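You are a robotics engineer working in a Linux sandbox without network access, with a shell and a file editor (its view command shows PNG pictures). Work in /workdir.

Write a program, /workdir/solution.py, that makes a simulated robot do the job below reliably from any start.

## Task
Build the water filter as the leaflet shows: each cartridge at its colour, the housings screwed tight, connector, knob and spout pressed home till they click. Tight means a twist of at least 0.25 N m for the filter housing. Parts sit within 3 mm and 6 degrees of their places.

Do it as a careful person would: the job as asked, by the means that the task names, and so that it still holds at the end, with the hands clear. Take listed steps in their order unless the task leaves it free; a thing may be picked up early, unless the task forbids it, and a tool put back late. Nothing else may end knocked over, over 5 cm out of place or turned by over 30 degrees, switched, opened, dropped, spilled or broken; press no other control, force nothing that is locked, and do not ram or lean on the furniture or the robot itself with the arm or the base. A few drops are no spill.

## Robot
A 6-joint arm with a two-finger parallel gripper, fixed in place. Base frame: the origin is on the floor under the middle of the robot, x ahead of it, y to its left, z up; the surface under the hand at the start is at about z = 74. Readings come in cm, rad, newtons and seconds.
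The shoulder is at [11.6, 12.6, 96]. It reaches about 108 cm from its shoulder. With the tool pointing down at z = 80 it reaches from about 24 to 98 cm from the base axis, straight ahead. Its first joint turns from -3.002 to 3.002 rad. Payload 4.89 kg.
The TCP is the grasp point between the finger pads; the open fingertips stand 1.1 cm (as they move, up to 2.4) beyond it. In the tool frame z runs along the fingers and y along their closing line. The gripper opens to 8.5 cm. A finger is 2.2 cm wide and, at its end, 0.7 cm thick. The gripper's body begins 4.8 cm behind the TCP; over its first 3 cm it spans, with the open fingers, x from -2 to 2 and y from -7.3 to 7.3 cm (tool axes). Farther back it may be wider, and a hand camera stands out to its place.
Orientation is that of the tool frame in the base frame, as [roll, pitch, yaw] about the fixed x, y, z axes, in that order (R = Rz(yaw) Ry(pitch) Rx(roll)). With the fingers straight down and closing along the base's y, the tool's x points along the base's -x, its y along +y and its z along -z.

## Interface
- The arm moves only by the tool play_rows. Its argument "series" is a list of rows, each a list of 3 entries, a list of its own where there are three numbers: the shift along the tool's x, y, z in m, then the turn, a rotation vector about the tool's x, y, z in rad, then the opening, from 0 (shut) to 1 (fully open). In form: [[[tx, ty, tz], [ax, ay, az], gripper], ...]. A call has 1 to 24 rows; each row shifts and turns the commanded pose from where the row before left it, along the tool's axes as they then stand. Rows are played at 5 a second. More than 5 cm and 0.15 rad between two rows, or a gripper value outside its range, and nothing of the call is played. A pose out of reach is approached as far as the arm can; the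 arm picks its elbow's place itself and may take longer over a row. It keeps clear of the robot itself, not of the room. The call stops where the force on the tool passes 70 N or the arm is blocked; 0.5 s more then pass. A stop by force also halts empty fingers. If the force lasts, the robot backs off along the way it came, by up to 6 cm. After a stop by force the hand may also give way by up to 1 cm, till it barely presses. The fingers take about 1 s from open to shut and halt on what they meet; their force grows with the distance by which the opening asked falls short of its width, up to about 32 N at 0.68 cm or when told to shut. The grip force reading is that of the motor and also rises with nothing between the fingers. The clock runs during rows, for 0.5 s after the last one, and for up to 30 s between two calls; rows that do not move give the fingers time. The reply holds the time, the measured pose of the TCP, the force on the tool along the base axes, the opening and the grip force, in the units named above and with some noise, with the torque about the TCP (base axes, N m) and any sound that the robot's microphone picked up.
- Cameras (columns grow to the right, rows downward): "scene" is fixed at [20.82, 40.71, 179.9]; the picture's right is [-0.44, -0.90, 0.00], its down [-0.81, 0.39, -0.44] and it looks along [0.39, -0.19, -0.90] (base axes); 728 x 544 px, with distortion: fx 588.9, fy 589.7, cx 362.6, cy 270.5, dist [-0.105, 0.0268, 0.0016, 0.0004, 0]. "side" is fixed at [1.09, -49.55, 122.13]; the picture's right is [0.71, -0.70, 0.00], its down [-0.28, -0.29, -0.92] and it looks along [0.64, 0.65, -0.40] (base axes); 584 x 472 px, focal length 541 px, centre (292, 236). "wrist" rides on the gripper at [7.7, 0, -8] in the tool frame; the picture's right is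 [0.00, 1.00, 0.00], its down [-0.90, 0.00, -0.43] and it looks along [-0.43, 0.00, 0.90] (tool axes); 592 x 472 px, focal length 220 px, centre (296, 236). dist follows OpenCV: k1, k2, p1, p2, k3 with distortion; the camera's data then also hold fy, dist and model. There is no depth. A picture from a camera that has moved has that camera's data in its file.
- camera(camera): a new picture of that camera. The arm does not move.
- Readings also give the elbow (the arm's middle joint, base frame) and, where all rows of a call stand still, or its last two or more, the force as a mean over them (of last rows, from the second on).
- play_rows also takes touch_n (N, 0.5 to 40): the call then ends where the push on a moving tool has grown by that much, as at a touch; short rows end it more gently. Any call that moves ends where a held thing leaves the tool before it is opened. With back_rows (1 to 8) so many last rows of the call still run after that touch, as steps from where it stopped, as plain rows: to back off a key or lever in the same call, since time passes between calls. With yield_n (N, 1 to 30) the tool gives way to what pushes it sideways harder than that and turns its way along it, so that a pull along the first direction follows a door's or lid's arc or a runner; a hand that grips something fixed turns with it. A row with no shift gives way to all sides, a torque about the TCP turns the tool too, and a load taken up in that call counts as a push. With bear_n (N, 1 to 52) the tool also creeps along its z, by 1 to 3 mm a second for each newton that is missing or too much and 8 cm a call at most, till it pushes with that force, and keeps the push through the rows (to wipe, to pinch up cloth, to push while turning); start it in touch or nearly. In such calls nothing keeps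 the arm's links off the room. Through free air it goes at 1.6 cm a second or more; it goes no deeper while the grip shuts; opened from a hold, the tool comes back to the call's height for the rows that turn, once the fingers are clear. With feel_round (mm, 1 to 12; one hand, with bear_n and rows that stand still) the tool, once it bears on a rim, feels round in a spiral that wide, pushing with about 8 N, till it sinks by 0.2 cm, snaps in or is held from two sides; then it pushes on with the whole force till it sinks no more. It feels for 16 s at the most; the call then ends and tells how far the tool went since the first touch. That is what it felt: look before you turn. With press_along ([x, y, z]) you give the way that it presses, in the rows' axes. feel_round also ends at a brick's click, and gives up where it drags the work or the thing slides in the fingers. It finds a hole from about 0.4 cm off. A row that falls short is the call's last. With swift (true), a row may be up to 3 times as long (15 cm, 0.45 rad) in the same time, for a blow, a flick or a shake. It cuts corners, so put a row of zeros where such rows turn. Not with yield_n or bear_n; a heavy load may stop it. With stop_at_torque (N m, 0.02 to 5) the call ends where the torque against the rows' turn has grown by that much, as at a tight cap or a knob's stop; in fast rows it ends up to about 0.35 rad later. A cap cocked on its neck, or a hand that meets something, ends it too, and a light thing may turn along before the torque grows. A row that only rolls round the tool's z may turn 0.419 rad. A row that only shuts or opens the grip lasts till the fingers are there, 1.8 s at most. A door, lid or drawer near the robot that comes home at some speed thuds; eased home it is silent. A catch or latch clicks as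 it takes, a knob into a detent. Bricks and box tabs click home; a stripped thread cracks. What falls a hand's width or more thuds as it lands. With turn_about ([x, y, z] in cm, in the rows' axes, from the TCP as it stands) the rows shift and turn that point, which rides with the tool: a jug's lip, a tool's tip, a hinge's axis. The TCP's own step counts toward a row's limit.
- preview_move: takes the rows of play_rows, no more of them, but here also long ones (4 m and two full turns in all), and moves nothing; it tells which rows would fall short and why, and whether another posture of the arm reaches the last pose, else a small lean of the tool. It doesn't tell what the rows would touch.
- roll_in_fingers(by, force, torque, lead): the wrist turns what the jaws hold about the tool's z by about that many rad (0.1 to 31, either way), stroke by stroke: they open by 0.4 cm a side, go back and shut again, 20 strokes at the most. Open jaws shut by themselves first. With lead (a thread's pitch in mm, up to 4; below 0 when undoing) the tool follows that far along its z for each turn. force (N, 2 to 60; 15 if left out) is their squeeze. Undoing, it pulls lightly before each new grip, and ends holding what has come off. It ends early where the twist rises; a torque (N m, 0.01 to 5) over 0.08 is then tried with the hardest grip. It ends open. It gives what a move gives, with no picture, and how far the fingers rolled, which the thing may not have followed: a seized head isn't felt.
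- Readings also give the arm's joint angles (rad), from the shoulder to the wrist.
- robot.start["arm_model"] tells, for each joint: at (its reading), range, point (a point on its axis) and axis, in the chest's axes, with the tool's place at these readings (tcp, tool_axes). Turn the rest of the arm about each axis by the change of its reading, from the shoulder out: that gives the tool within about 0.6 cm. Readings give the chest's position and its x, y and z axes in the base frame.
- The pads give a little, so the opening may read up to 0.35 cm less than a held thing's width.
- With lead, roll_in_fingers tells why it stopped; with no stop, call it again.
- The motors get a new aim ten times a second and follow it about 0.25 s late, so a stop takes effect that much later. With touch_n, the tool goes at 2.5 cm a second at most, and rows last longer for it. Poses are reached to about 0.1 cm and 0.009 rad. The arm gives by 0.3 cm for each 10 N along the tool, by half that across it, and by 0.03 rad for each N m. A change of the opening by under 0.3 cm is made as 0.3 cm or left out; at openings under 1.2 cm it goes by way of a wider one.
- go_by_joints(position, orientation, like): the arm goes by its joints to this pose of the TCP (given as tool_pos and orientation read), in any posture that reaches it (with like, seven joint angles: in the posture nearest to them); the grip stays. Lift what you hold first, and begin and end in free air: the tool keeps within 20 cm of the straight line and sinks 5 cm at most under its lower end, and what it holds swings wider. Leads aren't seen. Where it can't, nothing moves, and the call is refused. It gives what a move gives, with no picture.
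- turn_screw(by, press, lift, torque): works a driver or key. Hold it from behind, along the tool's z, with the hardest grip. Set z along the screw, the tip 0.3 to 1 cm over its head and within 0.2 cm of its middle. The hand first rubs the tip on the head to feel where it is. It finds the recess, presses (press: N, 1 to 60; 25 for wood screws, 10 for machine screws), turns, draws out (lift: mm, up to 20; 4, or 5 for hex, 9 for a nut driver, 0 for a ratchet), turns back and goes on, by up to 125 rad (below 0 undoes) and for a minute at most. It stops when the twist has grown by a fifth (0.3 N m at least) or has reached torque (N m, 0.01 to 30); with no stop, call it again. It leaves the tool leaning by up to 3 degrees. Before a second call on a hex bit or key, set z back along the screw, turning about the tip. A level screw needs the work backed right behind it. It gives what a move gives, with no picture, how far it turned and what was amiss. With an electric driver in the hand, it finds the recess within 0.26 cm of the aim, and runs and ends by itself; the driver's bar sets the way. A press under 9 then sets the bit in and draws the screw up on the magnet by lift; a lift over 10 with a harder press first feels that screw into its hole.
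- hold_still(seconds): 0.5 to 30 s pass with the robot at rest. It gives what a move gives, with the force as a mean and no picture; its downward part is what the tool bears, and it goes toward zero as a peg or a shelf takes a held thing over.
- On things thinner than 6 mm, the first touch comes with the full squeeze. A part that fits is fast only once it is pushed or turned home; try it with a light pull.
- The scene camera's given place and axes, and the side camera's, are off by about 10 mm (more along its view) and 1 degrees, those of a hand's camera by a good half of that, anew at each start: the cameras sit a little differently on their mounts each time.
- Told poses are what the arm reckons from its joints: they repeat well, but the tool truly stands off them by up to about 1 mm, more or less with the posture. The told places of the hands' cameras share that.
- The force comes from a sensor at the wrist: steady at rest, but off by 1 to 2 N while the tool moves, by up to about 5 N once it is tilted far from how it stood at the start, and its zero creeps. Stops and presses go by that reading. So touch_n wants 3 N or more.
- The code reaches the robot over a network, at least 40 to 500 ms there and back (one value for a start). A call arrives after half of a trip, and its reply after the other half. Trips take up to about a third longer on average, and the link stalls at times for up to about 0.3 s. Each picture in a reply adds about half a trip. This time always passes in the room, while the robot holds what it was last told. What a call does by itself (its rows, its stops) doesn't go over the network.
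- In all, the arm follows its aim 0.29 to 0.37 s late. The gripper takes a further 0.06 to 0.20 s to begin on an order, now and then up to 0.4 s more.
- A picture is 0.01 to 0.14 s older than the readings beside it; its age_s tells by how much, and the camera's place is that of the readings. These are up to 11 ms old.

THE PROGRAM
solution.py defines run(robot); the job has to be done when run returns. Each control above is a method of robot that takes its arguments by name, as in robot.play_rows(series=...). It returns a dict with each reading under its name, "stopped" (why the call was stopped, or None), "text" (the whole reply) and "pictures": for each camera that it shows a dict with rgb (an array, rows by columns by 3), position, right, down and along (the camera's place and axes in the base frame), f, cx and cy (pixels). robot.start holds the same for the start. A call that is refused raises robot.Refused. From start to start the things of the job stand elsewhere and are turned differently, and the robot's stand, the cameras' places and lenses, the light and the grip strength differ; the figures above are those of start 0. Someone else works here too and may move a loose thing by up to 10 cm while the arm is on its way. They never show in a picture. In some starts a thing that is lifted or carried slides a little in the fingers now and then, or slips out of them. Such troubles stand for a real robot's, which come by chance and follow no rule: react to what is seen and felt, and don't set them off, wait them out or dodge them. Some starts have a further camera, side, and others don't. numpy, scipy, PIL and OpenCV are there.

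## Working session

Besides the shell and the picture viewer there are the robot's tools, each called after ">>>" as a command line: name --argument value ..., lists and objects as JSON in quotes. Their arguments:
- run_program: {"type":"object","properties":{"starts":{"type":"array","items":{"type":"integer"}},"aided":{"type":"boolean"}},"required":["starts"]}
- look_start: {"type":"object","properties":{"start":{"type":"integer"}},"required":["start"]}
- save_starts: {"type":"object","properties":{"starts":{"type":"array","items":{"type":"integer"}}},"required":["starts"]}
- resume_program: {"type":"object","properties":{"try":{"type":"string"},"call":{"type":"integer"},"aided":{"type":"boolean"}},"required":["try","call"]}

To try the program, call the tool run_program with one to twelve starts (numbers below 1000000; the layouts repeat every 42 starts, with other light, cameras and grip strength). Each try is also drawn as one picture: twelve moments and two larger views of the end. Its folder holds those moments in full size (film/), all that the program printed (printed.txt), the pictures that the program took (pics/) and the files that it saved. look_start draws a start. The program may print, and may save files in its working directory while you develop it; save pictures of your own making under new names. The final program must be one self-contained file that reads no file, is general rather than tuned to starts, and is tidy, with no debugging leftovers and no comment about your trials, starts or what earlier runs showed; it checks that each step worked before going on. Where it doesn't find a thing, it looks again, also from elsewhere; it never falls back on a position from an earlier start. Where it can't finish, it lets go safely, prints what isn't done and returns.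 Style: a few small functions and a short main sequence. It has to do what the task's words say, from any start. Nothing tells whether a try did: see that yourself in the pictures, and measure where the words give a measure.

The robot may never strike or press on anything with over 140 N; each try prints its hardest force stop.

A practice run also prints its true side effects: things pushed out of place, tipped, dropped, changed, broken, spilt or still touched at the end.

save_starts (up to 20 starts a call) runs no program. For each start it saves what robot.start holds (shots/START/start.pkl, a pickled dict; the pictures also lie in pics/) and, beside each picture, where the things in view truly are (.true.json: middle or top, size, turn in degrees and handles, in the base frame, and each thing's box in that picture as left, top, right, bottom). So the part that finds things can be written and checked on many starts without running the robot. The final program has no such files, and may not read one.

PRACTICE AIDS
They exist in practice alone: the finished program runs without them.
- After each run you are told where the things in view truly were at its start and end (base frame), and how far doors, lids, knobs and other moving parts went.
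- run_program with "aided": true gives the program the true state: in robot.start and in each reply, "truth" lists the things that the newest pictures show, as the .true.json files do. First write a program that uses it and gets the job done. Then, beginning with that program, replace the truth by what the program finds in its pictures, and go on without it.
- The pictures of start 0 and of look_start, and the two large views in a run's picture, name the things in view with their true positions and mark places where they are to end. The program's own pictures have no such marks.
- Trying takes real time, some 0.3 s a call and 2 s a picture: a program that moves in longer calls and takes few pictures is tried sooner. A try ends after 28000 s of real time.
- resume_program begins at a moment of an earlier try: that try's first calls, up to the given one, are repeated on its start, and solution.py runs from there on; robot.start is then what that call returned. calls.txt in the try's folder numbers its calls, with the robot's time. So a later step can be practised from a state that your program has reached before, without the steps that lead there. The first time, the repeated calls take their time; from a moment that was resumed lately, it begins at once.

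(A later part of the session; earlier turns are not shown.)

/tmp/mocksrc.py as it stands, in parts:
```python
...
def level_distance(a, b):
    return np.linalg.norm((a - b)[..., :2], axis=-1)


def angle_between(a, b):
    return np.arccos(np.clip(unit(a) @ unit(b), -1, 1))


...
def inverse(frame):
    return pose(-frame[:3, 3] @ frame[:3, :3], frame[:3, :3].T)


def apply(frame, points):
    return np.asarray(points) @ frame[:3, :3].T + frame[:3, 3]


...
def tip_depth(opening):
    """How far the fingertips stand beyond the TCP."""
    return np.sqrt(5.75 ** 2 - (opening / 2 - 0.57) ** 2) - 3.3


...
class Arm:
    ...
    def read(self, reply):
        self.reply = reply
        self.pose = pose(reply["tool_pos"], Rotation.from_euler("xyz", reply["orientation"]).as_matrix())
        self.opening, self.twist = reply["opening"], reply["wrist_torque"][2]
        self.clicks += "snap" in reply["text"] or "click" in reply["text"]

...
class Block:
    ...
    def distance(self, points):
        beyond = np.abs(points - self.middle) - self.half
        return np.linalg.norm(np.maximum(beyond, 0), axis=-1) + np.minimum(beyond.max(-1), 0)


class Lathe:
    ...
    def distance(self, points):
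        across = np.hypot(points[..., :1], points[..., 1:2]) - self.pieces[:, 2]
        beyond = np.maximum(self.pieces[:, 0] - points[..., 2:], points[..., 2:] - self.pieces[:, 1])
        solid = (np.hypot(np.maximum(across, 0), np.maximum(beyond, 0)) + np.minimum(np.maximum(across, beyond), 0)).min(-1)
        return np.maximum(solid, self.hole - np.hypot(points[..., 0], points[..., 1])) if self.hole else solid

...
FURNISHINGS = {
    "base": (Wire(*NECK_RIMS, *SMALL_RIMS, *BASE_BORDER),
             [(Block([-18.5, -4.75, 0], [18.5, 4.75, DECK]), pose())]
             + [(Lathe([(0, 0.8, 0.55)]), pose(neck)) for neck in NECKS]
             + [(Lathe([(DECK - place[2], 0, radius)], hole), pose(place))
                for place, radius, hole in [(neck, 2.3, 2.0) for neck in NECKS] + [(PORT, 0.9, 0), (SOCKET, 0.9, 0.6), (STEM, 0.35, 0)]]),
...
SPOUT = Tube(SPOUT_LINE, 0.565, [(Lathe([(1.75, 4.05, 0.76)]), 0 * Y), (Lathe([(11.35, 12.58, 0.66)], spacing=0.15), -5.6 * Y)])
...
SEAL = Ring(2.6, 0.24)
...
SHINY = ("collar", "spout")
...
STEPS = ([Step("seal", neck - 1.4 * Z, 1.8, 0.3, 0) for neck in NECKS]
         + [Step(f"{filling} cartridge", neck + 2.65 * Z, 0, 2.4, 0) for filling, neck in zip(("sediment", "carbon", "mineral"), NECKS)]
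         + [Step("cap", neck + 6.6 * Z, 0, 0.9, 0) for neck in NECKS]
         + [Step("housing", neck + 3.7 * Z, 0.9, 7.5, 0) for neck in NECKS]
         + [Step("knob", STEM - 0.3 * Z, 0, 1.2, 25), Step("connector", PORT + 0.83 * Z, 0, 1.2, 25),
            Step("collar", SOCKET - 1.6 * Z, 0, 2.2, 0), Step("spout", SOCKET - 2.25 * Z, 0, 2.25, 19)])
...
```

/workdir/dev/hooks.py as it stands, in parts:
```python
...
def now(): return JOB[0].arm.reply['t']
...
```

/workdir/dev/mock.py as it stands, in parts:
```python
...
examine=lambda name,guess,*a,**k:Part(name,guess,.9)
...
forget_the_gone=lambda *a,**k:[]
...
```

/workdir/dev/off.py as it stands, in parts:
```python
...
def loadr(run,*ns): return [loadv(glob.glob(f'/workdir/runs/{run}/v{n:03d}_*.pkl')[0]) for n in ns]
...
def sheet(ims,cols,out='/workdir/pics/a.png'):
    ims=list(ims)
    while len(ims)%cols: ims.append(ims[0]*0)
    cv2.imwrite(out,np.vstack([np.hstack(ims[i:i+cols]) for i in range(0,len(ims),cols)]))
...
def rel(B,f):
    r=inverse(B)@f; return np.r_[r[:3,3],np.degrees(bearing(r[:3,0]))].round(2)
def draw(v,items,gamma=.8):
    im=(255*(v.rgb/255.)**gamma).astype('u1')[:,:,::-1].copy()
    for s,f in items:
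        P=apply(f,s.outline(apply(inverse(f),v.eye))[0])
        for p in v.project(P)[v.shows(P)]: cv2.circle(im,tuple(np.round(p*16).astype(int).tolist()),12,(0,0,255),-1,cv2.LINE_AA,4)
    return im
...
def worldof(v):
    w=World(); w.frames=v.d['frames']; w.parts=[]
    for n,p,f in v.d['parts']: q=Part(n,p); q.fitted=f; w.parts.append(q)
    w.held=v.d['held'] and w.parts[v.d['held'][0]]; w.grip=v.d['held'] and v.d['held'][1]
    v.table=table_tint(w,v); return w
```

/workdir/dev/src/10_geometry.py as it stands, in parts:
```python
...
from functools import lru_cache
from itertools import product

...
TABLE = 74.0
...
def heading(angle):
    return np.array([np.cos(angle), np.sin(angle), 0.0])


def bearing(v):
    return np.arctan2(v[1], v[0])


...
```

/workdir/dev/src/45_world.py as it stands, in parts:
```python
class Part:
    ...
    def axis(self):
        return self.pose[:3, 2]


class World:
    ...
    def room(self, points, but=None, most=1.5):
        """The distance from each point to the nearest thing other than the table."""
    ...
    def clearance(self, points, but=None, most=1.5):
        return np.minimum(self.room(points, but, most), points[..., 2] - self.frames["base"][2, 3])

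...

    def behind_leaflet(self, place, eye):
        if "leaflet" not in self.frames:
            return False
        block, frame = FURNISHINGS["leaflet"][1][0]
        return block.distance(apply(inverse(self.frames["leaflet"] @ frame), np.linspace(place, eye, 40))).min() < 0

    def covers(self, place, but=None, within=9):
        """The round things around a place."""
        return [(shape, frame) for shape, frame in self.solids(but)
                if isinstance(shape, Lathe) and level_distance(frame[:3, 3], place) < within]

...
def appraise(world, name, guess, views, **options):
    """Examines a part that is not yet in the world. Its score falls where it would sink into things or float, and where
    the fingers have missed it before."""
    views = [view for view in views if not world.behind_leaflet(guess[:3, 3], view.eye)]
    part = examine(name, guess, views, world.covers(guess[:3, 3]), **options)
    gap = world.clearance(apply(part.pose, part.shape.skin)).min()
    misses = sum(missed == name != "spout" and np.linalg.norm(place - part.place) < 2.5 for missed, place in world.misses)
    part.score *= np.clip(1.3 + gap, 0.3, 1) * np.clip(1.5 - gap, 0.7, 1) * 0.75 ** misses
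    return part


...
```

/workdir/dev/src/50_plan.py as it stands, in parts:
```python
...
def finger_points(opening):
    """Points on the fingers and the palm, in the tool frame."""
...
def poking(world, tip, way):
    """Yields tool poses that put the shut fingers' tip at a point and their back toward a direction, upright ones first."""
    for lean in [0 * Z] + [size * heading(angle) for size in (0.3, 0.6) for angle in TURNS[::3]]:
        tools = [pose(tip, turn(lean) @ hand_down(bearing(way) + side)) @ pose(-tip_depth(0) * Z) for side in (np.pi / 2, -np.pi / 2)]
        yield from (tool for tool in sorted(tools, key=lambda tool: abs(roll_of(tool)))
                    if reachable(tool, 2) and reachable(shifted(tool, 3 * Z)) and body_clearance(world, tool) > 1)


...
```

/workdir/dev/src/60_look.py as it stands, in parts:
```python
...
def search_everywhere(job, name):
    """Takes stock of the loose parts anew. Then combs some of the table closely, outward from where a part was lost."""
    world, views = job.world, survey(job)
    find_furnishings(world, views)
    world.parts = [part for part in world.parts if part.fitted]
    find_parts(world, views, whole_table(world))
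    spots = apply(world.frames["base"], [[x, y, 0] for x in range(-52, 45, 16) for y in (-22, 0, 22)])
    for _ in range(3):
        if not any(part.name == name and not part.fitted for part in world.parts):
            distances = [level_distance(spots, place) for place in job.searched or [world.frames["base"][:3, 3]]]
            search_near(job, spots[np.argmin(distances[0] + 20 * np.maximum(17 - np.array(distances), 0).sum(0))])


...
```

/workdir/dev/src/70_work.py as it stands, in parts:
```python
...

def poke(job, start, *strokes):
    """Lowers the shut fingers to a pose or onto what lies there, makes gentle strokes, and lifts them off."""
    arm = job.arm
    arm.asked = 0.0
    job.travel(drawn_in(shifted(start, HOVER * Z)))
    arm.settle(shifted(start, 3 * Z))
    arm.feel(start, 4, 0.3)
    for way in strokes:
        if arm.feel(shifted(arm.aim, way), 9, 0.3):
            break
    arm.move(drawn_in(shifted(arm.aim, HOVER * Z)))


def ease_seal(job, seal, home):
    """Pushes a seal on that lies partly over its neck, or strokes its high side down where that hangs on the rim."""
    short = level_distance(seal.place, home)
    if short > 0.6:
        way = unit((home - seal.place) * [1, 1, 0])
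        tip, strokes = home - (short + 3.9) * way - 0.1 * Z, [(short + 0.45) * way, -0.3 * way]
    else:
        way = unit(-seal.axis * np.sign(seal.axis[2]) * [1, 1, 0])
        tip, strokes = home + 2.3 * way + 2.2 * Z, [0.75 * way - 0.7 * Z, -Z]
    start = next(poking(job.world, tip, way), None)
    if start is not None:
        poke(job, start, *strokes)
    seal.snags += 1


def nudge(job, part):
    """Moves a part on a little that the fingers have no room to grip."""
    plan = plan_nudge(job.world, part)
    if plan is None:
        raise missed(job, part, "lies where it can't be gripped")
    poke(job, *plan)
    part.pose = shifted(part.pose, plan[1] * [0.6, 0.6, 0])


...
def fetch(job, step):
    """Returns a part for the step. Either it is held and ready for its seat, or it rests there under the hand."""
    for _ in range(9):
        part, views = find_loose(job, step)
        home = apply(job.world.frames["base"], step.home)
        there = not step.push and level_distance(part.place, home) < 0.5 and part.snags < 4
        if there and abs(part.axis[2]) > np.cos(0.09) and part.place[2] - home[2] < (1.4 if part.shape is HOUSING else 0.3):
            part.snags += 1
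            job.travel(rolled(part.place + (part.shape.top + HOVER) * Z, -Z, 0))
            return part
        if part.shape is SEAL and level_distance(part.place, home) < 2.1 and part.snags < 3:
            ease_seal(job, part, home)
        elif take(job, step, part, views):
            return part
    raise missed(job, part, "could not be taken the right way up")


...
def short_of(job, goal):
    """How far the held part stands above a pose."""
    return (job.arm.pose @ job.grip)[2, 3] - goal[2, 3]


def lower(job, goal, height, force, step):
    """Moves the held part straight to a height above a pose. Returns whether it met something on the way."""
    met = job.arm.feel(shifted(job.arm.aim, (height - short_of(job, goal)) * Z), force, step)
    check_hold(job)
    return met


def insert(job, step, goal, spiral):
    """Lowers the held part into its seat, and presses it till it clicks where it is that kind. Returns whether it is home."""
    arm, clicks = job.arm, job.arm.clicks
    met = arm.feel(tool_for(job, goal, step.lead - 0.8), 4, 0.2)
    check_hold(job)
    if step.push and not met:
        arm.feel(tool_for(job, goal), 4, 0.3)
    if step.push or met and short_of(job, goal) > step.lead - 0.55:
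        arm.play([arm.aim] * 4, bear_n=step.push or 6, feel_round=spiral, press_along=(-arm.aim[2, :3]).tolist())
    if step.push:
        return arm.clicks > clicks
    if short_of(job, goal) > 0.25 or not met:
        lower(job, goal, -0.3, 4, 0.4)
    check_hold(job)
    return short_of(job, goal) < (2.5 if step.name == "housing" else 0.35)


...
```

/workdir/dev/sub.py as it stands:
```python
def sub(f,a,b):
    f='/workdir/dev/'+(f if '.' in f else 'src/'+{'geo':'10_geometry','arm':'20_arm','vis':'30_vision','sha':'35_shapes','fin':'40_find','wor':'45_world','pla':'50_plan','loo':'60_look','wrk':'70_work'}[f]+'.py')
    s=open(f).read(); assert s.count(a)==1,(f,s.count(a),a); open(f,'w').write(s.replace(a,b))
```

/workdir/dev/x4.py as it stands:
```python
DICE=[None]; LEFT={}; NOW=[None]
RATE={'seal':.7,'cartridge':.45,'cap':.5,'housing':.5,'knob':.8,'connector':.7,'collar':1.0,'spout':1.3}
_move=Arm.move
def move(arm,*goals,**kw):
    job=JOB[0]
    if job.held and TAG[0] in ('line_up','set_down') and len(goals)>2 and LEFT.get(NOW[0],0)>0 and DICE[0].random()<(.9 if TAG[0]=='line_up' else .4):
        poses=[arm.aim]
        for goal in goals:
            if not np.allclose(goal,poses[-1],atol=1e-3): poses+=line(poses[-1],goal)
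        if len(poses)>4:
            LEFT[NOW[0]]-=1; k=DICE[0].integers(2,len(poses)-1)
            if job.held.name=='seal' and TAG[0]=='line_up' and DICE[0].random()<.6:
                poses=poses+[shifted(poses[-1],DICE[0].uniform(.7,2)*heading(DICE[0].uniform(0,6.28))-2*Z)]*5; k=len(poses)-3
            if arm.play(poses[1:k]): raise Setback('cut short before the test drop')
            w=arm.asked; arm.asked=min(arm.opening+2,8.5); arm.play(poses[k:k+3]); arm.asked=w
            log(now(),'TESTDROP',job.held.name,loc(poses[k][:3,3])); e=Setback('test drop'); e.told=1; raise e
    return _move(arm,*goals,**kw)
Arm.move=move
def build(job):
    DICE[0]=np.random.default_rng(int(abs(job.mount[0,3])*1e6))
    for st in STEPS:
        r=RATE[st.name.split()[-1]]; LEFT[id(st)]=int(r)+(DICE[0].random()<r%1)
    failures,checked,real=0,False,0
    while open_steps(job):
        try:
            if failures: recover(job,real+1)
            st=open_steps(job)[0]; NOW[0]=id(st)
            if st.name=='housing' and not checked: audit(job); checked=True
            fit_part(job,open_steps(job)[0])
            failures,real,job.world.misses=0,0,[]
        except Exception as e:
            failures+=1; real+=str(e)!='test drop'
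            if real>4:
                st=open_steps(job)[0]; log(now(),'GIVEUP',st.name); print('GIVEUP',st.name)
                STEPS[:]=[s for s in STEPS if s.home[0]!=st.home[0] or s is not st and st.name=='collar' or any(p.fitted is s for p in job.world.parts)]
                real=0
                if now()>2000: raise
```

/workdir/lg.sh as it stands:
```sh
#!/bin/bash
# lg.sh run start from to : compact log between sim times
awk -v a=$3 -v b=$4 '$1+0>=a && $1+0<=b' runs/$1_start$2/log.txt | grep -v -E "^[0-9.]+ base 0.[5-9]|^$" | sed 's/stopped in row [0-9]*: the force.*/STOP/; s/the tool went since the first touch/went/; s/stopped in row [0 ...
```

View /workdir/pics/a.png

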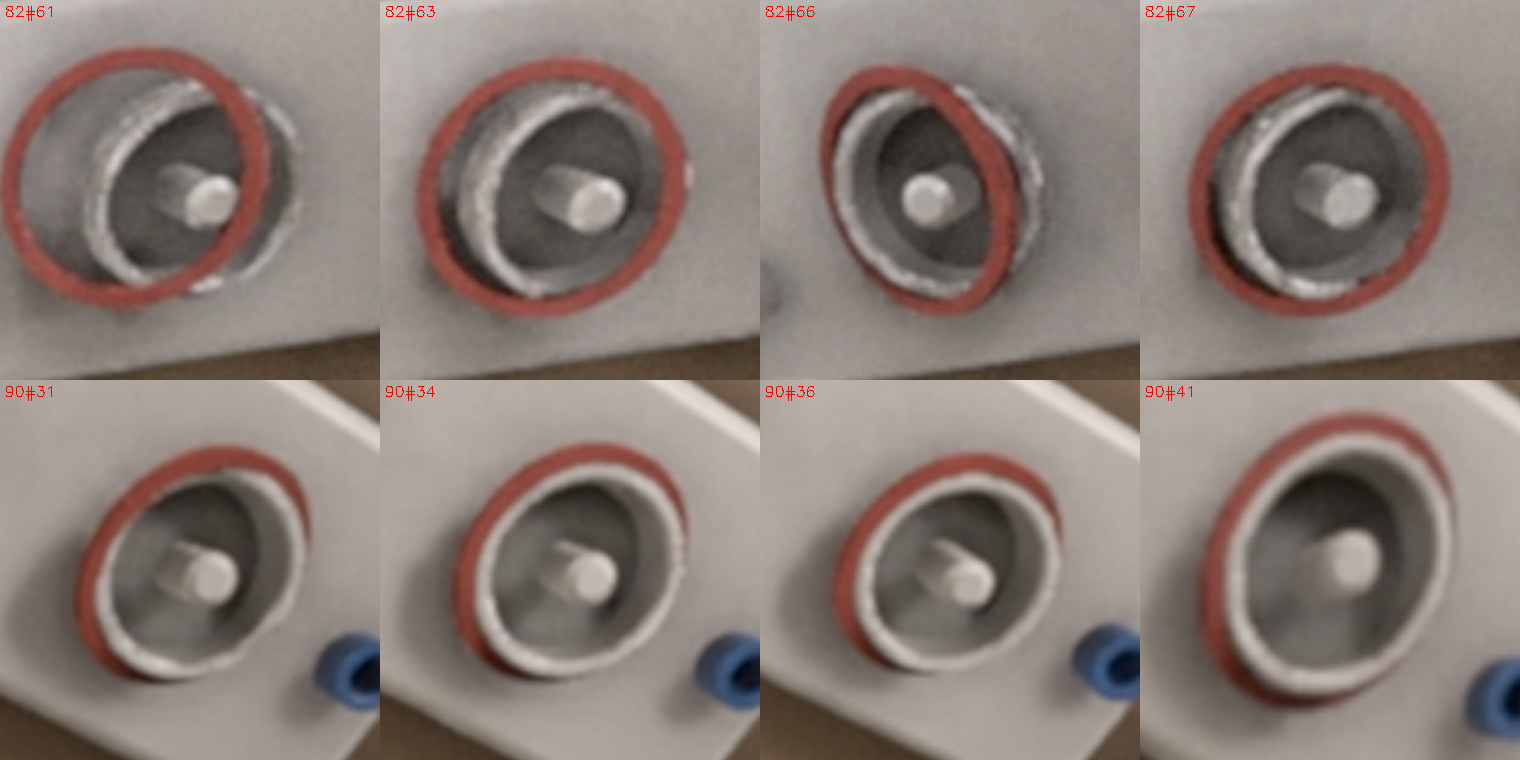

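```bash
cd /workdir; grep stock runs/020_start82/log.txt | cut -c1-330; f(){ echo "== $1"; ./lg.sh 020 $1 $2 $3 150 | grep -v -E "tap_in|recover$|audit$|refind_base$|search_near$|missing \[\] |set_down$|nudge$|line_up$|poke$|drop_seal$|SITS" | head -${4:-40}; }; f 82 1340 1900 42; f 89 1000 1300 24
```

```text
45.90 stock [8.34 0.06 -8.59] ['base', 'seal board', 'spout board', 'leaflet', 'basket', 'wall'] hous0.65 hous0.63 hous0.59 sedi0.54 carb0.58 mine0.69 cap0.88 cap0.88 cap0.87 seal0.77 seal0.76 seal0.72 knob0.81 conn0.85 coll0.70 spou0.50
== 82
1350.50 picked w 1.81 f 31.00 [-0.01 0.00 0.02]
1358.70 SLID line_up connector [-3.92 -3.83 4.35] tilt 90 / 34.18 w 3.83 down [0.02 -0.03 1.00]
1358.70 TESTDROP connector [0.71 -12.00 7.41]
1373.60 #175 found connector 0.77 [1.72 -10.44 0.90] err[0.06 0.08 0.09] t89/90
1388.10 #179 inspect connector True 0.81 [1.90 -10.37 0.83] moved [0.09 -0.08 -0.04] err[0.14 0.17 0.05] t92/90
1388.10 grasp 3 s cost 27.16 slant -90.00 lean 6.80 gap 1.50 seats False roll 0.45
1401.40 picked w 1.76 f 30.70 [0.04 0.00 -0.01]
1407.00 #181 inhand 0.70 0.72 [-0.00 0.00 0.06] deg 0.62 err[0.22 0.03 -0.03] t89/88
    1411.60 set_down touch=3 at [20.08 -20.97 3.22] F [0.20 0.40 1.50] Tz -0.01 w 1.73 STOP
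1421.90 #183 inspect connector True 0.76 [20.19 -21.00 0.77] moved [-0.03 0.07 -0.02] err[0.13 0.07 -0.00] t89/90
1421.90 grasp 4 s cost 8.27 slant -42.00 lean 46.75 gap 1.50 seats True roll 0.28
1437.20 picked w 1.76 f 32.00 [-0.01 0.00 -0.06]
1447.20 #185 inhand 0.68 0.70 [-0.04 -0.00 -0.04] deg 0.16 err[-0.04 0.02 0.18] t0/1
1450.50 #186 inhand 0.64 0.64 [0.00 -0.00 0.00] deg 0.08 err[-0.05 0.07 0.22] t0/1
    1455.00 insert touch=4 at [-17.05 -1.72 7.03] F [-0.10 -0.70 0.70] Tz -0.02 w 1.76 STOP
    1473.20 insert bear_=25 feel_=3 at [-17.04 -1.75 6.05] F [1.80 -11.00 8.80] Tz -0.26 w 1.76 went: [0.01, 0.0, -0.1]
1473.20 NOT INSERTED short 0.10 [0.08 -0.03]
    1474.70 draw_out touch=10 at [-17.09 -1.77 6.15] F [0.00 -1.00 0.50] Tz 0.01 w 1.76 STOP
1478.40 SETBACK draw_out the connector is stuck
1502.10 missing ['connector'] cpu 314
1502.10 #192 inspect connector False 0.76 [-16.64 0.05 5.01] moved [0.00 0.00 0.00] err[-0.09 0.01 0.21] t1/0
1502.10 SETBACK find_loose the connector was not found
1532.00 search_everywhere
1532.00 survey
1558.70 #202 found housing 0.64 [33.45 23.16 2.59] err[0.08 0.24 0.03] t91/91
1558.70 #202 found mineral cartridge 0.66 [-47.11 10.68 4.29] err[-0.07 0.02 0.18] t0/0
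1558.70 #202 found cap 0.81 [-49.91 -6.64 0.77] err[-0.08 0.01 0.25] t7/0
1558.70 #202 found seal 0.73 [6.52 -0.01 3.95] err[-0.06 0.13 -0.14] t25/25
1558.70 #202 found connector 0.50 [-16.62 0.01 4.52] err[-0.08 -0.02 -0.28] t178/0
1558.70 #202 found collar 0.40 [2.57 -38.24 1.77] err[-39.23 -63.37 1.32] t62/0
1558.70 #202 found spout 0.46 [43.24 4.48 0.92] err[0.06 0.15 -0.07] t4/4
1586.90 #204 inspect connector True 0.66 [-16.23 0.38 4.35] moved [0.35 -0.41 -0.17] err[0.32 0.34 -0.45] t157/0
1586.90 grasp 16 s cost 92.56 slant -170.00 lean 13.50 gap 1.50 seats False roll 1.14
1613.80 picked w 1.76 f 31.90 [0.04 0.00 0.05]
1624.20 #206 inhand 0.46 0.51 [0.03 0.00 0.11] deg 1.09 err[0.21 0.22 -0.71] t179/23
1639.40 #208 inspect connector True 0.78 [22.05 -19.98 0.84] moved [0.96 -2.05 -0.34] err[0.16 0.13 0.06] t88/90
1639.40 grasp 4 s cost 8.90 slant -42.00 lean 45.71 gap 1.50 seats True roll 0.02
1655.90 picked w 1.81 f 32.30 [-0.02 0.00 0.02]
1665.70 #210 inhand 0.61 0.62 [0.00 -0.00 0.01] deg 0.16 err[-0.08 -0.01 0.17] t1/3
1669.00 #211 inhand 0.58 0.61 [0.00 -0.00 0.01] deg 0.27 err[-0.10 -0.01 0.22] t0/2
    1674.60 insert touch=4 at [-17.05 -1.82 7.03] F [0.40 -0.90 0.30] Tz 0.02 w 1.81 STOP
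    1683.10 insert bear_=25 feel_=3 at [-17.05 -1.89 5.93] F [-0.50 0.30 -1.20] Tz 0.08 w 1.81 went: [-0.09, -0.03, -0.25] heard: snap SANK
== 89
1018.60 #165 found housing 0.37 [43.48 5.91 6.82] err[-2.10 1.35 0.63] t14/52
1018.60 #165 found knob 0.80 [30.01 2.50 1.77] 
1018.60 #165 found connector 0.78 [30.17 -10.46 1.09] err[0.30 -0.02 0.13] t87/90
1018.60 #165 found collar 0.76 [31.36 23.44 0.52] err[0.13 -0.06 0.07] t0/0
1018.60 #165 found spout 0.54 [42.95 2.75 0.87] err[0.10 -0.09 -0.22] t4/4
1052.40 missing ['housing'] cpu 261
1052.40 #171 inspect housing False 0.37 [43.48 5.91 6.82] moved [0.00 0.00 0.00] err[-2.10 1.35 0.63] t14/52
1052.40 SETBACK find_loose the housing was not found
1085.60 search_everywhere
1085.60 survey
1113.20 #181 found housing 0.37 [15.49 -0.12 5.37] err[18.22 -0.18 -2.65] t92/0
1113.20 #181 found knob 0.78 [29.98 2.51 1.91] 
1113.20 #181 found connector 0.81 [30.16 -10.45 0.96] err[0.29 -0.00 0.01] t91/90
1113.20 #181 found collar 0.65 [31.38 23.51 0.46] err[0.15 0.02 0.00] t2/0
1113.20 #181 found spout 0.66 [43.11 2.86 0.89] err[0.20 -0.01 -0.21] t4/4
1155.30 missing ['housing'] cpu 328
1155.30 #187 inspect housing False 0.37 [15.49 -0.12 5.37] moved [0.00 0.00 0.00] err[18.22 -0.18 -2.65] t92/0
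1155.30 SETBACK find_loose the housing was not found
1188.50 search_everywhere
1188.50 survey
1211.80 #197 found knob 0.80 [29.97 2.48 1.85] 
1211.80 #197 found connector 0.80 [30.13 -10.44 1.04] err[0.26 0.01 0.09] t91/90
1211.80 #197 found collar 0.74 [31.36 23.48 0.44] err[0.13 -0.01 -0.02] t2/0
1211.80 #197 found spout 0.66 [42.98 2.80 0.90] err[0.12 -0.02 -0.18] t3/4
```

```bash
cd /workdir; f(){ echo "== $1"; ./lg.sh 020 $1 $2 $3 130 | grep -E "inspect|poke touch|SETB|DONE|nudgeplan|picked|found|grasp" | awk 'NR<=14 || NR%4==0' | head -${4:-40}; }; f 83 1300 1900 30; cd dev; python3 pic.py 4 300 83:172:collar:7 83:180:collar:7 83:200:collar:7 83:226:collar:7
```

```text
== 83
1317.30 #180 found collar 0.64 [-1.50 12.80 2.18] err[-14.24 1.78 1.61] t67/180
1349.70 #184 inspect collar True 0.54 [-2.03 12.95 2.73] moved [0.03 0.60 0.48] err[-14.84 1.83 2.08] t76/180
1349.70 grasp 3 s cost inf
1363.10 #186 inspect collar True 0.71 [-2.16 13.02 2.55] moved [0.07 0.14 -0.17] err[-14.98 1.90 1.91] t77/180
1363.10 grasp 3 s cost inf
1363.10 nudgeplan [-2.21 12.74 3.99] [-0.91 -3.38 -0.14] lean 0.00
1389.90 #188 inspect collar True 0.62 [-1.38 13.29 3.27] moved [2.30 -1.32 0.72] err[-14.20 2.17 2.62] t109/180
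1389.90 grasp 2 s cost inf
1389.90 nudgeplan [-1.28 13.33 4.83] [2.47 -2.48 -0.14] lean 0.00
1415.80 #190 inspect collar True 0.69 [-2.09 12.90 2.53] moved [1.09 2.19 -0.74] err[-14.91 1.78 1.89] t72/180
1415.80 grasp 2 s cost inf
1415.80 nudgeplan [-2.18 12.77 3.88] [0.90 -3.38 -0.14] lean 0.00
1447.50 #192 inspect collar True 0.69 [-2.44 12.86 2.41] moved [1.99 0.89 -0.12] err[-15.25 1.74 1.77] t69/180
1447.50 grasp 2 s cost inf
1470.60 #194 inspect collar True 0.64 [-4.76 13.34 3.06] moved [2.29 1.28 0.65] err[-17.58 2.21 2.42] t108/180
1500.80 grasp 2 s cost inf
1525.30 nudgeplan [-5.60 13.06 4.53] [0.90 -3.38 -0.14] lean 0.00
1571.70 SETBACK fetch the collar could not be taken the right way up
1608.20 #204 inspect collar True 0.58 [-7.80 13.13 4.48] moved [2.08 1.33 0.64] err[-20.62 2.01 3.83] t104/180
1639.40 grasp 3 s cost inf
1667.50 nudgeplan [-7.79 13.35 5.07] [3.03 -1.75 -0.14] lean 0.00
1716.20 #213 inspect collar True 0.72 [-2.47 12.95 2.26] moved [1.52 0.59 -0.27] err[-15.28 1.83 1.61] t71/180
1737.30 grasp 2 s cost inf
1766.70 nudgeplan [-4.23 13.08 4.66] [2.47 -2.48 -0.14] lean 0.00
1813.10 #221 inspect collar True 0.73 [-2.66 13.21 3.37] moved [2.44 0.05 0.63] err[-15.47 2.09 2.73] t109/180
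1832.90 grasp 2 s cost inf
1857.90 grasp 1 s cost 30.93 slant -110.00 lean 16.85 gap 1.50 seats False roll 0.43
1897.50 SETBACK pick the collar did not come between the fingers
```

View /workdir/pics/a.png

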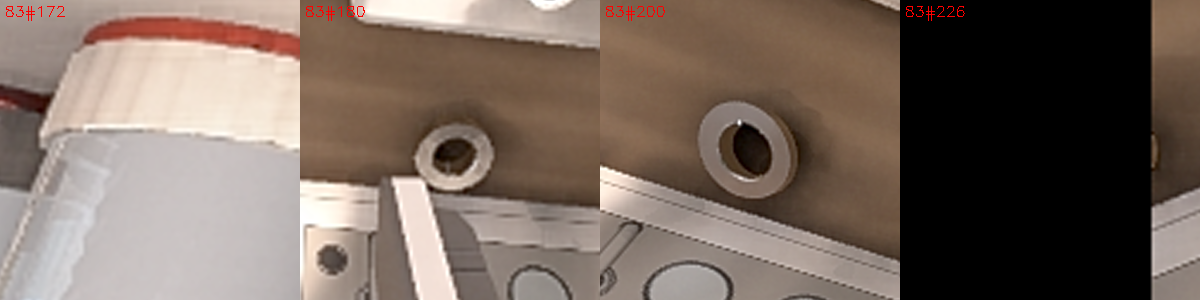

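```bash
cd /workdir/dev; cat > m84.py <<'E'
from off import *
for ns,name in (((185,187,189,191,195,205,214),'collar'),((259,262,265,268),'spout')):
    for v in loadr('020_start83',*ns):
        w=worldof(v); p=[q for q in w.parts if q.name==name][0]; block,frame=FURNISHINGS['leaflet'][1][0]
        d=block.distance(apply(inverse(w.frames['leaflet']@frame),apply(p.pose,p.shape.core)))
        print(name,d.mean().round(2),d.min().round(2),d.max().round(2),end=' | ')
E
timeout 100 python3 m84.py; cat mock.py | head -80
```

```text
collar 1.03 0.27 1.8 | collar 2.7 1.94 3.46 | collar 2.97 2.13 3.81 | collar 2.83 2.0 3.66 | collar 3.33 2.5 4.16 | collar 2.36 1.57 3.15 | collar 2.47 1.63 3.32 | spout 2.65 0.42 3.69 | spout 2.89 1.04 3.75 | spout 2.92 1.08 3.8 | spout 3.13 1.08 4.04 | """kinematic mock: tests planning and control flow on known worlds"""
import sys,glob,pickle,os,time
SRC=''.join(open(f).read() for f in sorted(glob.glob('/workdir/dev/src/*.py')))
open('/tmp/mocksrc.py','w').write(SRC); exec(compile(SRC,'/tmp/mocksrc.py','exec'))
np.set_printoptions(suppress=True,precision=2,linewidth=170)
class Refused(Exception): pass
class Mock:
    Refused=Refused
    def __init__(s):
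        s.p=pose([55,-7,109],hand_down(0)); s.w=8.5; s.t=0; s.job=None; s.calls=0; s.pics=0; s.twist=0; s.width=0; s.minclear=(9,0)
        s.start=s.reply(); c=s.p@pose([7.7,0,-8],np.array([[0,1,0],[-.9,0,-.43],[-.43,0,.9]]).T)
        s.start['pictures']={'wrist':dict(position=c[:3,3],right=c[:3,0],down=c[:3,1],along=c[:3,2])}
    def reply(s,stop=None,text=''):
        return dict(t=s.t,tool_pos=s.p[:3,3].tolist(),orientation=Rotation.from_matrix(s.p[:3,:3]).as_euler('xyz').tolist(),opening=s.w,text=text,stopped=stop,wrist_torque=[0,0,max(0,(s.twist-19)*7) if s.w<5.5 else 0],contact_force=[0,0,0])
    def play_rows(s,series,**k):
        s.calls+=1; s.t+=.8
        assert 1<=len(series)<=24
        for sh,ro,g in series:
            assert np.linalg.norm(sh)<=.05 and 0<=g<=1
            assert np.linalg.norm(ro)<=.15 or (np.linalg.norm(ro[:2])<1e-6 and np.linalg.norm(sh)<1e-6 and abs(ro[2])<=.419),(sh,ro)
            s.p=s.p@pose(np.array(sh)*100,turn(ro)); s.t+=max(.2,np.linalg.norm(sh)*40*('touch_n' in k))
            if overreach(s.p)>0.5 or abs(roll_of(s.p))>3.0: print('   OUT OF REACH',overreach(s.p),roll_of(s.p),[f.name for f in __import__('traceback').extract_stack()[-6:-1]])
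            if 'touch_n' in k and s.job.held:
                low=apply(s.p@s.job.grip,s.job.held.shape.skin)[:,2].min()-s.job.world.frames['base'][2,3]
                if low<0: s.p[2,3]-=low; return s.reply('touch')
            w=g*8.5
            if w<s.width<=s.w+.01: w=s.width
            s.t+=abs(w-s.w)/8; s.w=w
            if 'bear_n' in k and 'feel_round' not in k:
                s.twist+=ro[2]; s.p[2,3]-=ro[2]*.3/6.283
                if s.twist>19.02 and 'stop_at_torque' in k: return s.reply('twist')
        if k.get('touch_n',0)>15: return s.reply('touch','heard: snap')
        if 'feel_round' in k:
            s.p[2,3]-=short_of(s.job,GOAL[0]); s.t+=5; return s.reply(None,'heard: snap')
        return s.reply()
class FV:
    def __init__(s,job): s.tool=job.arm.pose; s.eye=(s.tool@job.mount)[:3,3]
def snap(job):
    job.robot.pics+=1; job.robot.t+=.4
    if job.held: job.held.pose=job.arm.pose@job.grip
    return FV(job)
Job.snap=snap
examine=lambda name,guess,*a,**k:Part(name,guess,.9)
polish=lambda w,p,v:Part(p.name,p.pose,.9)
hollowness=lambda p,v:1.0*(p.axis[2]<0)
follow_base=lambda *a,**k:True
follow_grip=lambda *a,**k:True
forget_the_gone=lambda *a,**k:[]
find_wire=lambda *a,**k:(pose(),1)
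GOAL=[0]; NOTE=[]
def wrap(name,pre):
    f=globals()[name]
    def g(*a,**k):
        pre(*a,**k)
        try: return f(*a,**k)
        except Setback as e:
            if not getattr(e,'told',0): e.told=1; print('   SETBACK',name,CUR[0],e,flush=True); NS[0]+=1
            if NS[0]>2: raise KeyboardInterrupt
            raise
    globals()[name]=g
CUR=['']; NS=[0]
def prepick(job,g,v):
    job.robot.width=KINDS[g.part.name].width; job.robot.twist=0
    sl=np.degrees(np.arctan2(g.grip[0,2],-g.grip[2,2])); ln=np.degrees(angle_between(g.tool[:3,2],-Z))
    if not g.seats or g.cost>4 or g.part.name=='spout': NOTE.append(f"{g.part.name[:4]}:{'seat' if g.seats else 'up' if g.goal[2,2]>.5 else 'lie'} c{g.cost:.0f} b{sl:.0f} l{ln:.0f}{'n' if g.gap<1 else ''}")
wrap('pick',prepick); wrap('insert',lambda job,st,goal,sp:GOAL.__setitem__(0,goal))
wrap('insert_spout',lambda job,st,goal:GOAL.__setitem__(0,goal))
for n in ('inspect','line_up','set_down','confirm','find_loose','nudge'): wrap(n,lambda *a,**k:0)
wrap('fit_part',lambda job,st:CUR.__setitem__(0,st.name))
_pg=plan_grasp
def plan_grasp(w,p,st):
    t=time.time(); g=_pg(w,p,st)
    NOTE.append(f'({time.time()-t:.0f}s {g.cost:.0f})') if time.time()-t>6 or g.tool is None else 0
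    return g
def load(s):
    w=World(); w.frames,P=pickle.load(open(f'/workdir/dev/worlds/{s}.pkl','rb')); w.parts=[Part(*p) for p in P]; return w
def prefit(job):
    only=os.environ.get('ONLY')
    for st in STEPS if only else ():
        if st.name.split()[-1] not in only.split(','):
```

```bash
cd /workdir/dev; cat > m84.py <<'E'
from off import *
ims=[]
for v in loadr('020_start83',187,188,191,259):
    w=worldof(v); p=[q for q in w.parts if q.name==('spout' if v.name[-12:-9]=='259' else 'collar')][0]
    print(rel(w.frames['base'],w.frames['leaflet']),rel(w.frames['base'],p.pose),w.clearance(apply(p.pose,p.shape.skin),p).min())
    ims.append(cv2.resize(draw(v,[(p.shape,p.pose),(FURNISHINGS['leaflet'][0],w.frames['leaflet'])]),None,fx=1.25,fy=1.25)[:480])
sheet(ims,2)
E
timeout 100 python3 m84.py
```

```text
[ 0.   13.45  0.01 -0.04] [  -2.71   10.99    2.56 -152.99] 0.838159443295055
[ 0.   13.45  0.01 -0.04] [  -2.71   10.99    2.56 -152.99] 0.838159443295055
[ 0.   13.45  0.01 -0.04] [ -1.55  10.87   2.54 138.57] 0.7974370735229144
[-0.14 13.65  0.04  0.16] [ -11.72   13.4     6.47 -111.1 ] -0.27981188370020504
```

View /workdir/pics/a.png

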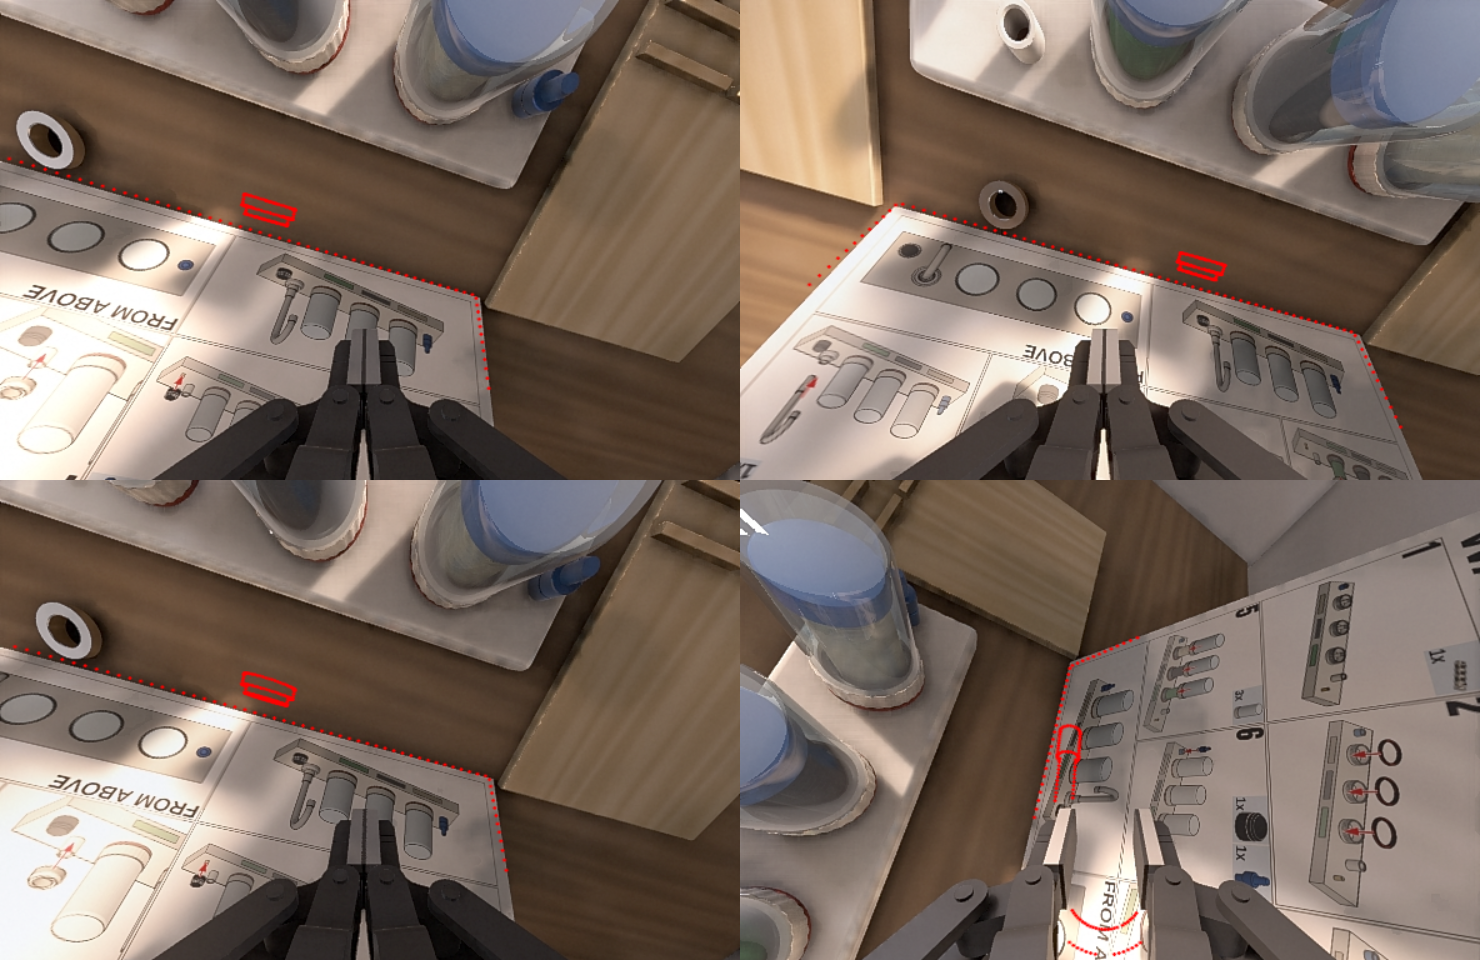

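```bash
cd /workdir/dev; python3 - <<'E'
from sub import sub
sub('wor','''    def behind_leaflet(self, place, eye):
        if "leaflet" not in self.frames:
            return False
        block, frame = FURNISHINGS["leaflet"][1][0]
        return block.distance(apply(inverse(self.frames["leaflet"] @ frame), np.linspace(place, eye, 40))).min() < 0
''','''    def off_leaflet(self, points):
        """How near some points come to the leaflet."""
        if "leaflet" not in self.frames:
            return np.inf
        block, frame = FURNISHINGS["leaflet"][1][0]
        return block.distance(apply(inverse(self.frames["leaflet"] @ frame), points)).min(initial=np.inf)
''')
sub('wor','''    """Examines a part that is not yet in the world. Its score falls where it would sink into things or float, and where
    the fingers have missed it before."""
    views = [view for view in views if not world.behind_leaflet(guess[:3, 3], view.eye)]
    part = examine(name, guess, views, world.covers(guess[:3, 3]), **options)
    gap = world.clearance(apply(part.pose, part.shape.skin)).min()
    misses = sum(missed == name != "spout" and np.linalg.norm(place - part.place) < 2.5 for missed, place in world.misses)
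    part.score *= np.clip(1.3 + gap, 0.3, 1) * np.clip(1.5 - gap, 0.7, 1) * 0.75 ** misses
    return part
''','''    """Examines a part that is not yet in the world. Its score falls where it would sink into things or float, where it
    may be a drawing on the leaflet, and where it is doubtful and the fingers have missed it before."""
    views = [view for view in views if world.off_leaflet(np.linspace(guess[:3, 3], view.eye, 40)) > 0]
    part = examine(name, guess, views, world.covers(guess[:3, 3]), **options)
    skin = apply(part.pose, part.shape.skin)
    gap = world.clearance(skin).min()
    part.score *= np.clip(1.3 + gap, 0.3, 1) * np.clip(1.5 - gap, 0.7, 1)
    if name in SHINY and world.off_leaflet(skin[skin[:, 2] > TABLE + 2]) < 1:
        part.score *= 0.4
    if part.score < 0.72 and part.shape not in (SEAL, SPOUT):
        part.score *= 0.75 ** sum(missed == name and np.linalg.norm(place - part.place) < 2.5 for missed, place in world.misses)
    return part
''')
sub('loo','''    world.parts = [part for part in world.parts if part.fitted]
''','''    world.parts = [part for part in world.parts if part.fitted or part.score > 0.6]
    forget_the_gone(world, views, world.parts)
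''')
sub('wrk','''def poke(job, start, *strokes):
    """Lowers the shut fingers to a pose or onto what lies there, makes gentle strokes, and lifts them off."""
    arm = job.arm
    arm.asked = 0.0
''','''def poke(job, start, *strokes, opening=0.0):
    """Lowers the fingers to a pose or onto what lies there, makes gentle strokes, and lifts them off."""
    arm = job.arm
    arm.asked = opening
''')
old=open('src/70_work.py').read(); a=old.index('def ease_seal'); b=old.index('def nudge')
sub('wrk',old[a:b],'''def seal_pokes(seal, home):
    """Yields (fingertip, direction, strokes, opening) for a seal that lies partly over its neck: pushes toward the neck
    while it is far off, then a stroke that draws its high side over the rim, then a press with a finger on either side."""
    offset, high = (seal.place - home) * [1, 1, 0], heading(bearing(-seal.axis * seal.axis[2]))
    for way in [heading(bearing(offset) + swerve) for swerve in (0, 0.5, -0.5, 0.9, -0.9)]:
        if offset @ way > 0.42:
            yield home + (offset @ way + 3.8) * way - 0.3 * Z, way, [-(offset @ way + 0.35) * way, 0.3 * way], 0.0
    if 2.6 * abs(seal.axis[2]) + offset @ high < 2.38 or seal.snags % 3 == 2:
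        yield home + 2.3 * high + 2.2 * Z, high, [0.75 * high - 0.7 * Z, -0.5 * Z], 0.0
    yield home + 2.6 * Z, high, [-2.5 * Z], 4.85


def ease_seal(job, seal, home):
    """Works a seal further onto its neck, in the first way that the fingers have room for."""
    seal.snags += 1
    for tip, way, strokes, opening in seal_pokes(seal, home):
        for start in islice(poking(job.world, tip, way), 1):
            if job.world.room(apply(start, finger_points(opening)) + 0.35 * Z, seal).min() > 0.15:
                return poke(job, start, *strokes, opening=opening)


''')
sub('wrk','< 0.5 and part.snags < 4\n','< 0.5 and part.snags % 5 < 4\n')
sub('wrk','< 2.1 and part.snags < 3:','< 2.1 and part.snags % 10 < 9:')
sub('wrk','''    if step.push:
        return arm.clicks > clicks
''','''    if step.push:
        if arm.clicks == clicks and short_of(job, goal) < 0.6:
            lower(job, goal, -1.2, step.push, 0.1)
        return arm.clicks > clicks
''')
sub('geo','from itertools import product','from itertools import islice, product')
E
cat src/10_geometry.py | head -30; grep -n "behind_leaflet\|find_parts(" src/*.py hooks.py x4.py; sed -n 80,120p mock.py; cat mk.sh
```

```text
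"""Builds the water filter: seals, cartridges, caps, housings, knob, connector, collar, spout.

Lengths are in cm, angles in rad and forces in N. A pose is a 4 x 4 matrix in the robot's base frame.
"""
from collections import namedtuple
from functools import lru_cache
from itertools import islice, product

import cv2
import numpy as np
from scipy import ndimage
from scipy.spatial.transform import Rotation

X, Y, Z = np.eye(3)
TABLE = 74.0
BOARD = 1.0


class Setback(Exception):
    """A step went wrong in a way that another attempt may mend."""


# ---------------------------------------------------------------- geometry

def unit(v):
    return v / (np.linalg.norm(v, axis=-1, keepdims=True) + 1e-12)


def turn(vector):
    return Rotation.from_rotvec(vector).as_matrix()
src/45_world.py:308:def find_parts(world, views, plan, fallen=None):
src/60_look.py:126:    find_parts(world, views, whole_table(world))
src/60_look.py:134:    find_parts(job.world, views, Plan(pose([*place[:2], job.world.frames["base"][2, 3]]), (-20, -20), (20, 20), 0.4), place)
src/60_look.py:143:    find_parts(world, views, whole_table(world))
        if st.name.split()[-1] not in only.split(','):
            p=[q for q in job.world.parts if q.name==st.name and not q.fitted][0]; p.fitted=st; p.pose=job.world.frames['base']@pose(st.home)
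if __name__=='__main__':
  for s in sys.argv[1:]:
    r=Mock(); NOTE.clear(); t=time.time()
    def take_stock(job): job.world=load(s); job.surveys=1; r.job=job; prefit(job)
    NS[0]=0
    if os.environ.get('ONLY'): r.only=os.environ['ONLY'].split(',')
    try: run(r)
    except KeyboardInterrupt: pass
    print(s,'sim',round(r.t),'calls',r.calls,'pics',r.pics,'cpu',round(time.time()-t),' | '.join(NOTE)[:250],flush=True)
#!/bin/bash
# mk.sh [experiment]: dev build with logging hooks
cd /workdir; cat dev/src/*.py $@ dev/hooks.py > solution.py; python3 -c "import ast;ast.parse(open('solution.py').read())"; python3 -m pyflakes solution.py 2>/dev/null | head
```

```bash
cd /workdir/dev; cat > m85.py <<'E'
from off import *
class J: pass
def poke(job,start,*strokes,opening=0):
    B=job.world.frames['base']; print('   tip',apply(inverse(B),apply(start,tip_depth(opening)*Z)).round(2),'lean %.2f'%angle_between(start[:3,2],-Z),[(s@B[:3,:3]).round(2).tolist() for s in strokes],opening,end='')
for st,ns in ((82,(62,64,68)),(79,(56,)),(92,(38,)),(90,(26,28,30,32,35)),(88,(53,55,57,59))):
    for v in loadr(f'020_start{st}',*ns):
        w=worldof(v); B=w.frames['base']; job=J(); job.world=w
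        H=[apply(B,s.home) for s in STEPS[:3]]
        prev=loadr(f'020_start{st}',int(v.name.split('/v')[-1][:3])-1)[0]
        seal,home=min(((p,h) for p in w.parts if p.name=='seal' and not p.fitted for h in H),key=lambda o:level_distance(o[0].place,o[1]))
        print(st,v.name[-16:-12],rel(B,seal.pose)[:3],'t%.0f'%np.degrees(np.arccos(abs(seal.axis[2]))),end=''); ease_seal(job,seal,home); print()
E
timeout 200 python3 m85.py; timeout 300 python3 mock.py 1 2 2>&1 | cut -c1-300
```

```text
82 v062 [ 7.46 -0.54  4.08] t25The filter is built.
1 sim 935 calls 391 pics 122 cpu 99 carb:lie c32 b-90 l26 | carb:up c15 b-42 l48 | mine:up c21 b-20 l20 | (6s 3) | (11s 3) | (13s 3) | hous:up c15 b-42 l50 | hous:up c16 b57 l34 | conn:lie c30 b-90 l19 | conn:seat c8 b-42 l48 | (13s 5) | coll:seat c5 b-10 l22 | spou:seat c3 b-28 l32
The filter is built.
2 sim 865 calls 357 pics 110 cpu 52 carb:up c19 b-50 l40n | (8s 3) | hous:up c16 b-57 l36 | conn:lie c28 b90 l3 | conn:seat c9 b-42 l48 | (6s 5) | coll:seat c5 b-10 l18 | spou:seat c3 b-28 l32Traceback (most recent call last):
  File "/workdir/dev/m85.py", line 11, in <module>
    print(st,v.name[-16:-12],rel(B,seal.pose)[:3],'t%.0f'%np.degrees(np.arccos(abs(seal.axis[2]))),end=''); ease_seal(job,seal,home); print()
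                                                                                                            ~~~~~~~~~^^^^^^^^^^^^^^^
  File "<string>", line 129, in ease_seal
  File "<string>", line 100, in poke
AttributeError: 'J' object has no attribute 'arm'
```

```bash
cd /workdir/dev; sed -i 's/^for st,ns in ((82/import off; off.poke=poke\nfor st,ns in ((82/' m85.py; timeout 200 python3 m85.py
```

```text
82 v062 [ 7.46 -0.54  4.08] t25   tip [11.07 -1.72  2.7 ] lean 0.00 [[-1.99, 0.65, -0.0], [0.29, -0.09, 0.0]] 0.0
82 v064 [ 6.65 -0.15  3.96] t32   tip [10.39 -0.8   2.7 ] lean 0.00 [[-1.19, 0.21, -0.0], [0.3, -0.05, 0.0]] 0.0
82 v068 [6.48 0.02 4.06] t25   tip [ 9.72 -2.    2.7 ] lean 0.00 [[-0.84, 0.43, -0.0], [0.27, -0.14, 0.0]] 0.0
79 v056 [4.13 0.25 4.09] t24   tip [1.59 3.18 2.69] lean 0.00 [[1.46, -1.1, 0.0], [-0.24, 0.18, -0.0]] 0.0
92 v038 [7.3  0.04 4.24] t25   tip [10.36 -2.32  2.71] lean 0.00 [[-1.48, 0.76, -0.0], [0.27, -0.14, 0.0]] 0.0
90 v026 [-10.27   1.49   3.94] t24   tip [-8.26  4.72  2.71] lean 0.00 [[-1.12, -1.79, -0.0], [0.16, 0.25, 0.0]] 0.0
90 v028 [-10.74   0.7    4.04] t27   tip [-8.63  3.86  2.71] lean 0.00 [[-0.66, -0.99, -0.0], [0.17, 0.25, 0.0]] 0.0
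90 v030 [-11.     0.33   3.87] t25   tip [-12.38  -1.98   5.2 ] lean 0.00 [[-0.38, -0.64, -0.7], [-0.0, 0.0, -0.5]] 0.0
90 90/v [-11.17   0.11   3.78] t19   tip [-11.2   -0.     5.88] lean 0.00 [[-0.0, 0.0, -2.5]] 4.85
90 v035 [-9.88 -1.72  3.78] t17   tip [-7.57 -4.74  2.69] lean 0.00 [[-1.53, 2.0, 0.0], [0.18, -0.24, -0.0]] 0.0
88 v053 [ 4.23 -0.54  4.15] t24   tip [ 2.25 -3.88  2.69] lean 0.00 [[1.22, 1.33, 0.0], [-0.2, -0.22, -0.0]] 0.0
88 v055 [ 4.87 -0.36  4.26] t26   tip [ 1.32 -1.72  2.69] lean 0.00 [[1.26, 0.48, 0.0], [-0.28, -0.11, -0.0]] 0.0
88 v057 [ 5.55 -0.11  4.11] t23   tip [7.92 0.87 5.21] lean 0.00 [[0.7, 0.28, -0.7], [0.0, -0.0, -0.5]] 0.0
88 88/v [5.92 0.01 4.09] t20   tip [ 3.57 -0.6   5.19] lean 0.00 [[-0.72, -0.2, -0.7], [0.0, -0.0, -0.5]] 0.0
```

```bash
cd /workdir/dev; python3 - <<'E'
from sub import sub
sub('wrk','''    if 2.6 * abs(seal.axis[2]) + offset @ high < 2.38 or seal.snags % 3 == 2:''','''    if 2.6 * abs(seal.axis[2]) + offset @ high < 2.25 + 0.3 * (seal.snags % 2):''')
s=open('x4.py').read()
s=s.replace("'seal':.7","'seal':1").replace("'spout':1.3","'spout':1.6").replace("DICE[0].random()<.6:","DICE[0].random()<.9:").replace("'collar':1.0","'collar':.7")
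s=s.replace("def build(job):\n","def build(job):\n    STEPS[:]=[s for s in STEPS if s.name in('seal','collar','spout')]\n")
s=s.replace("if real>4:","if real>3 or now()>1500:").replace("if now()>2000: raise","if now()>1300: raise")
open('x5.py','w').write(s)
E
./mk.sh dev/x5.py
```

```text
(no output)
```

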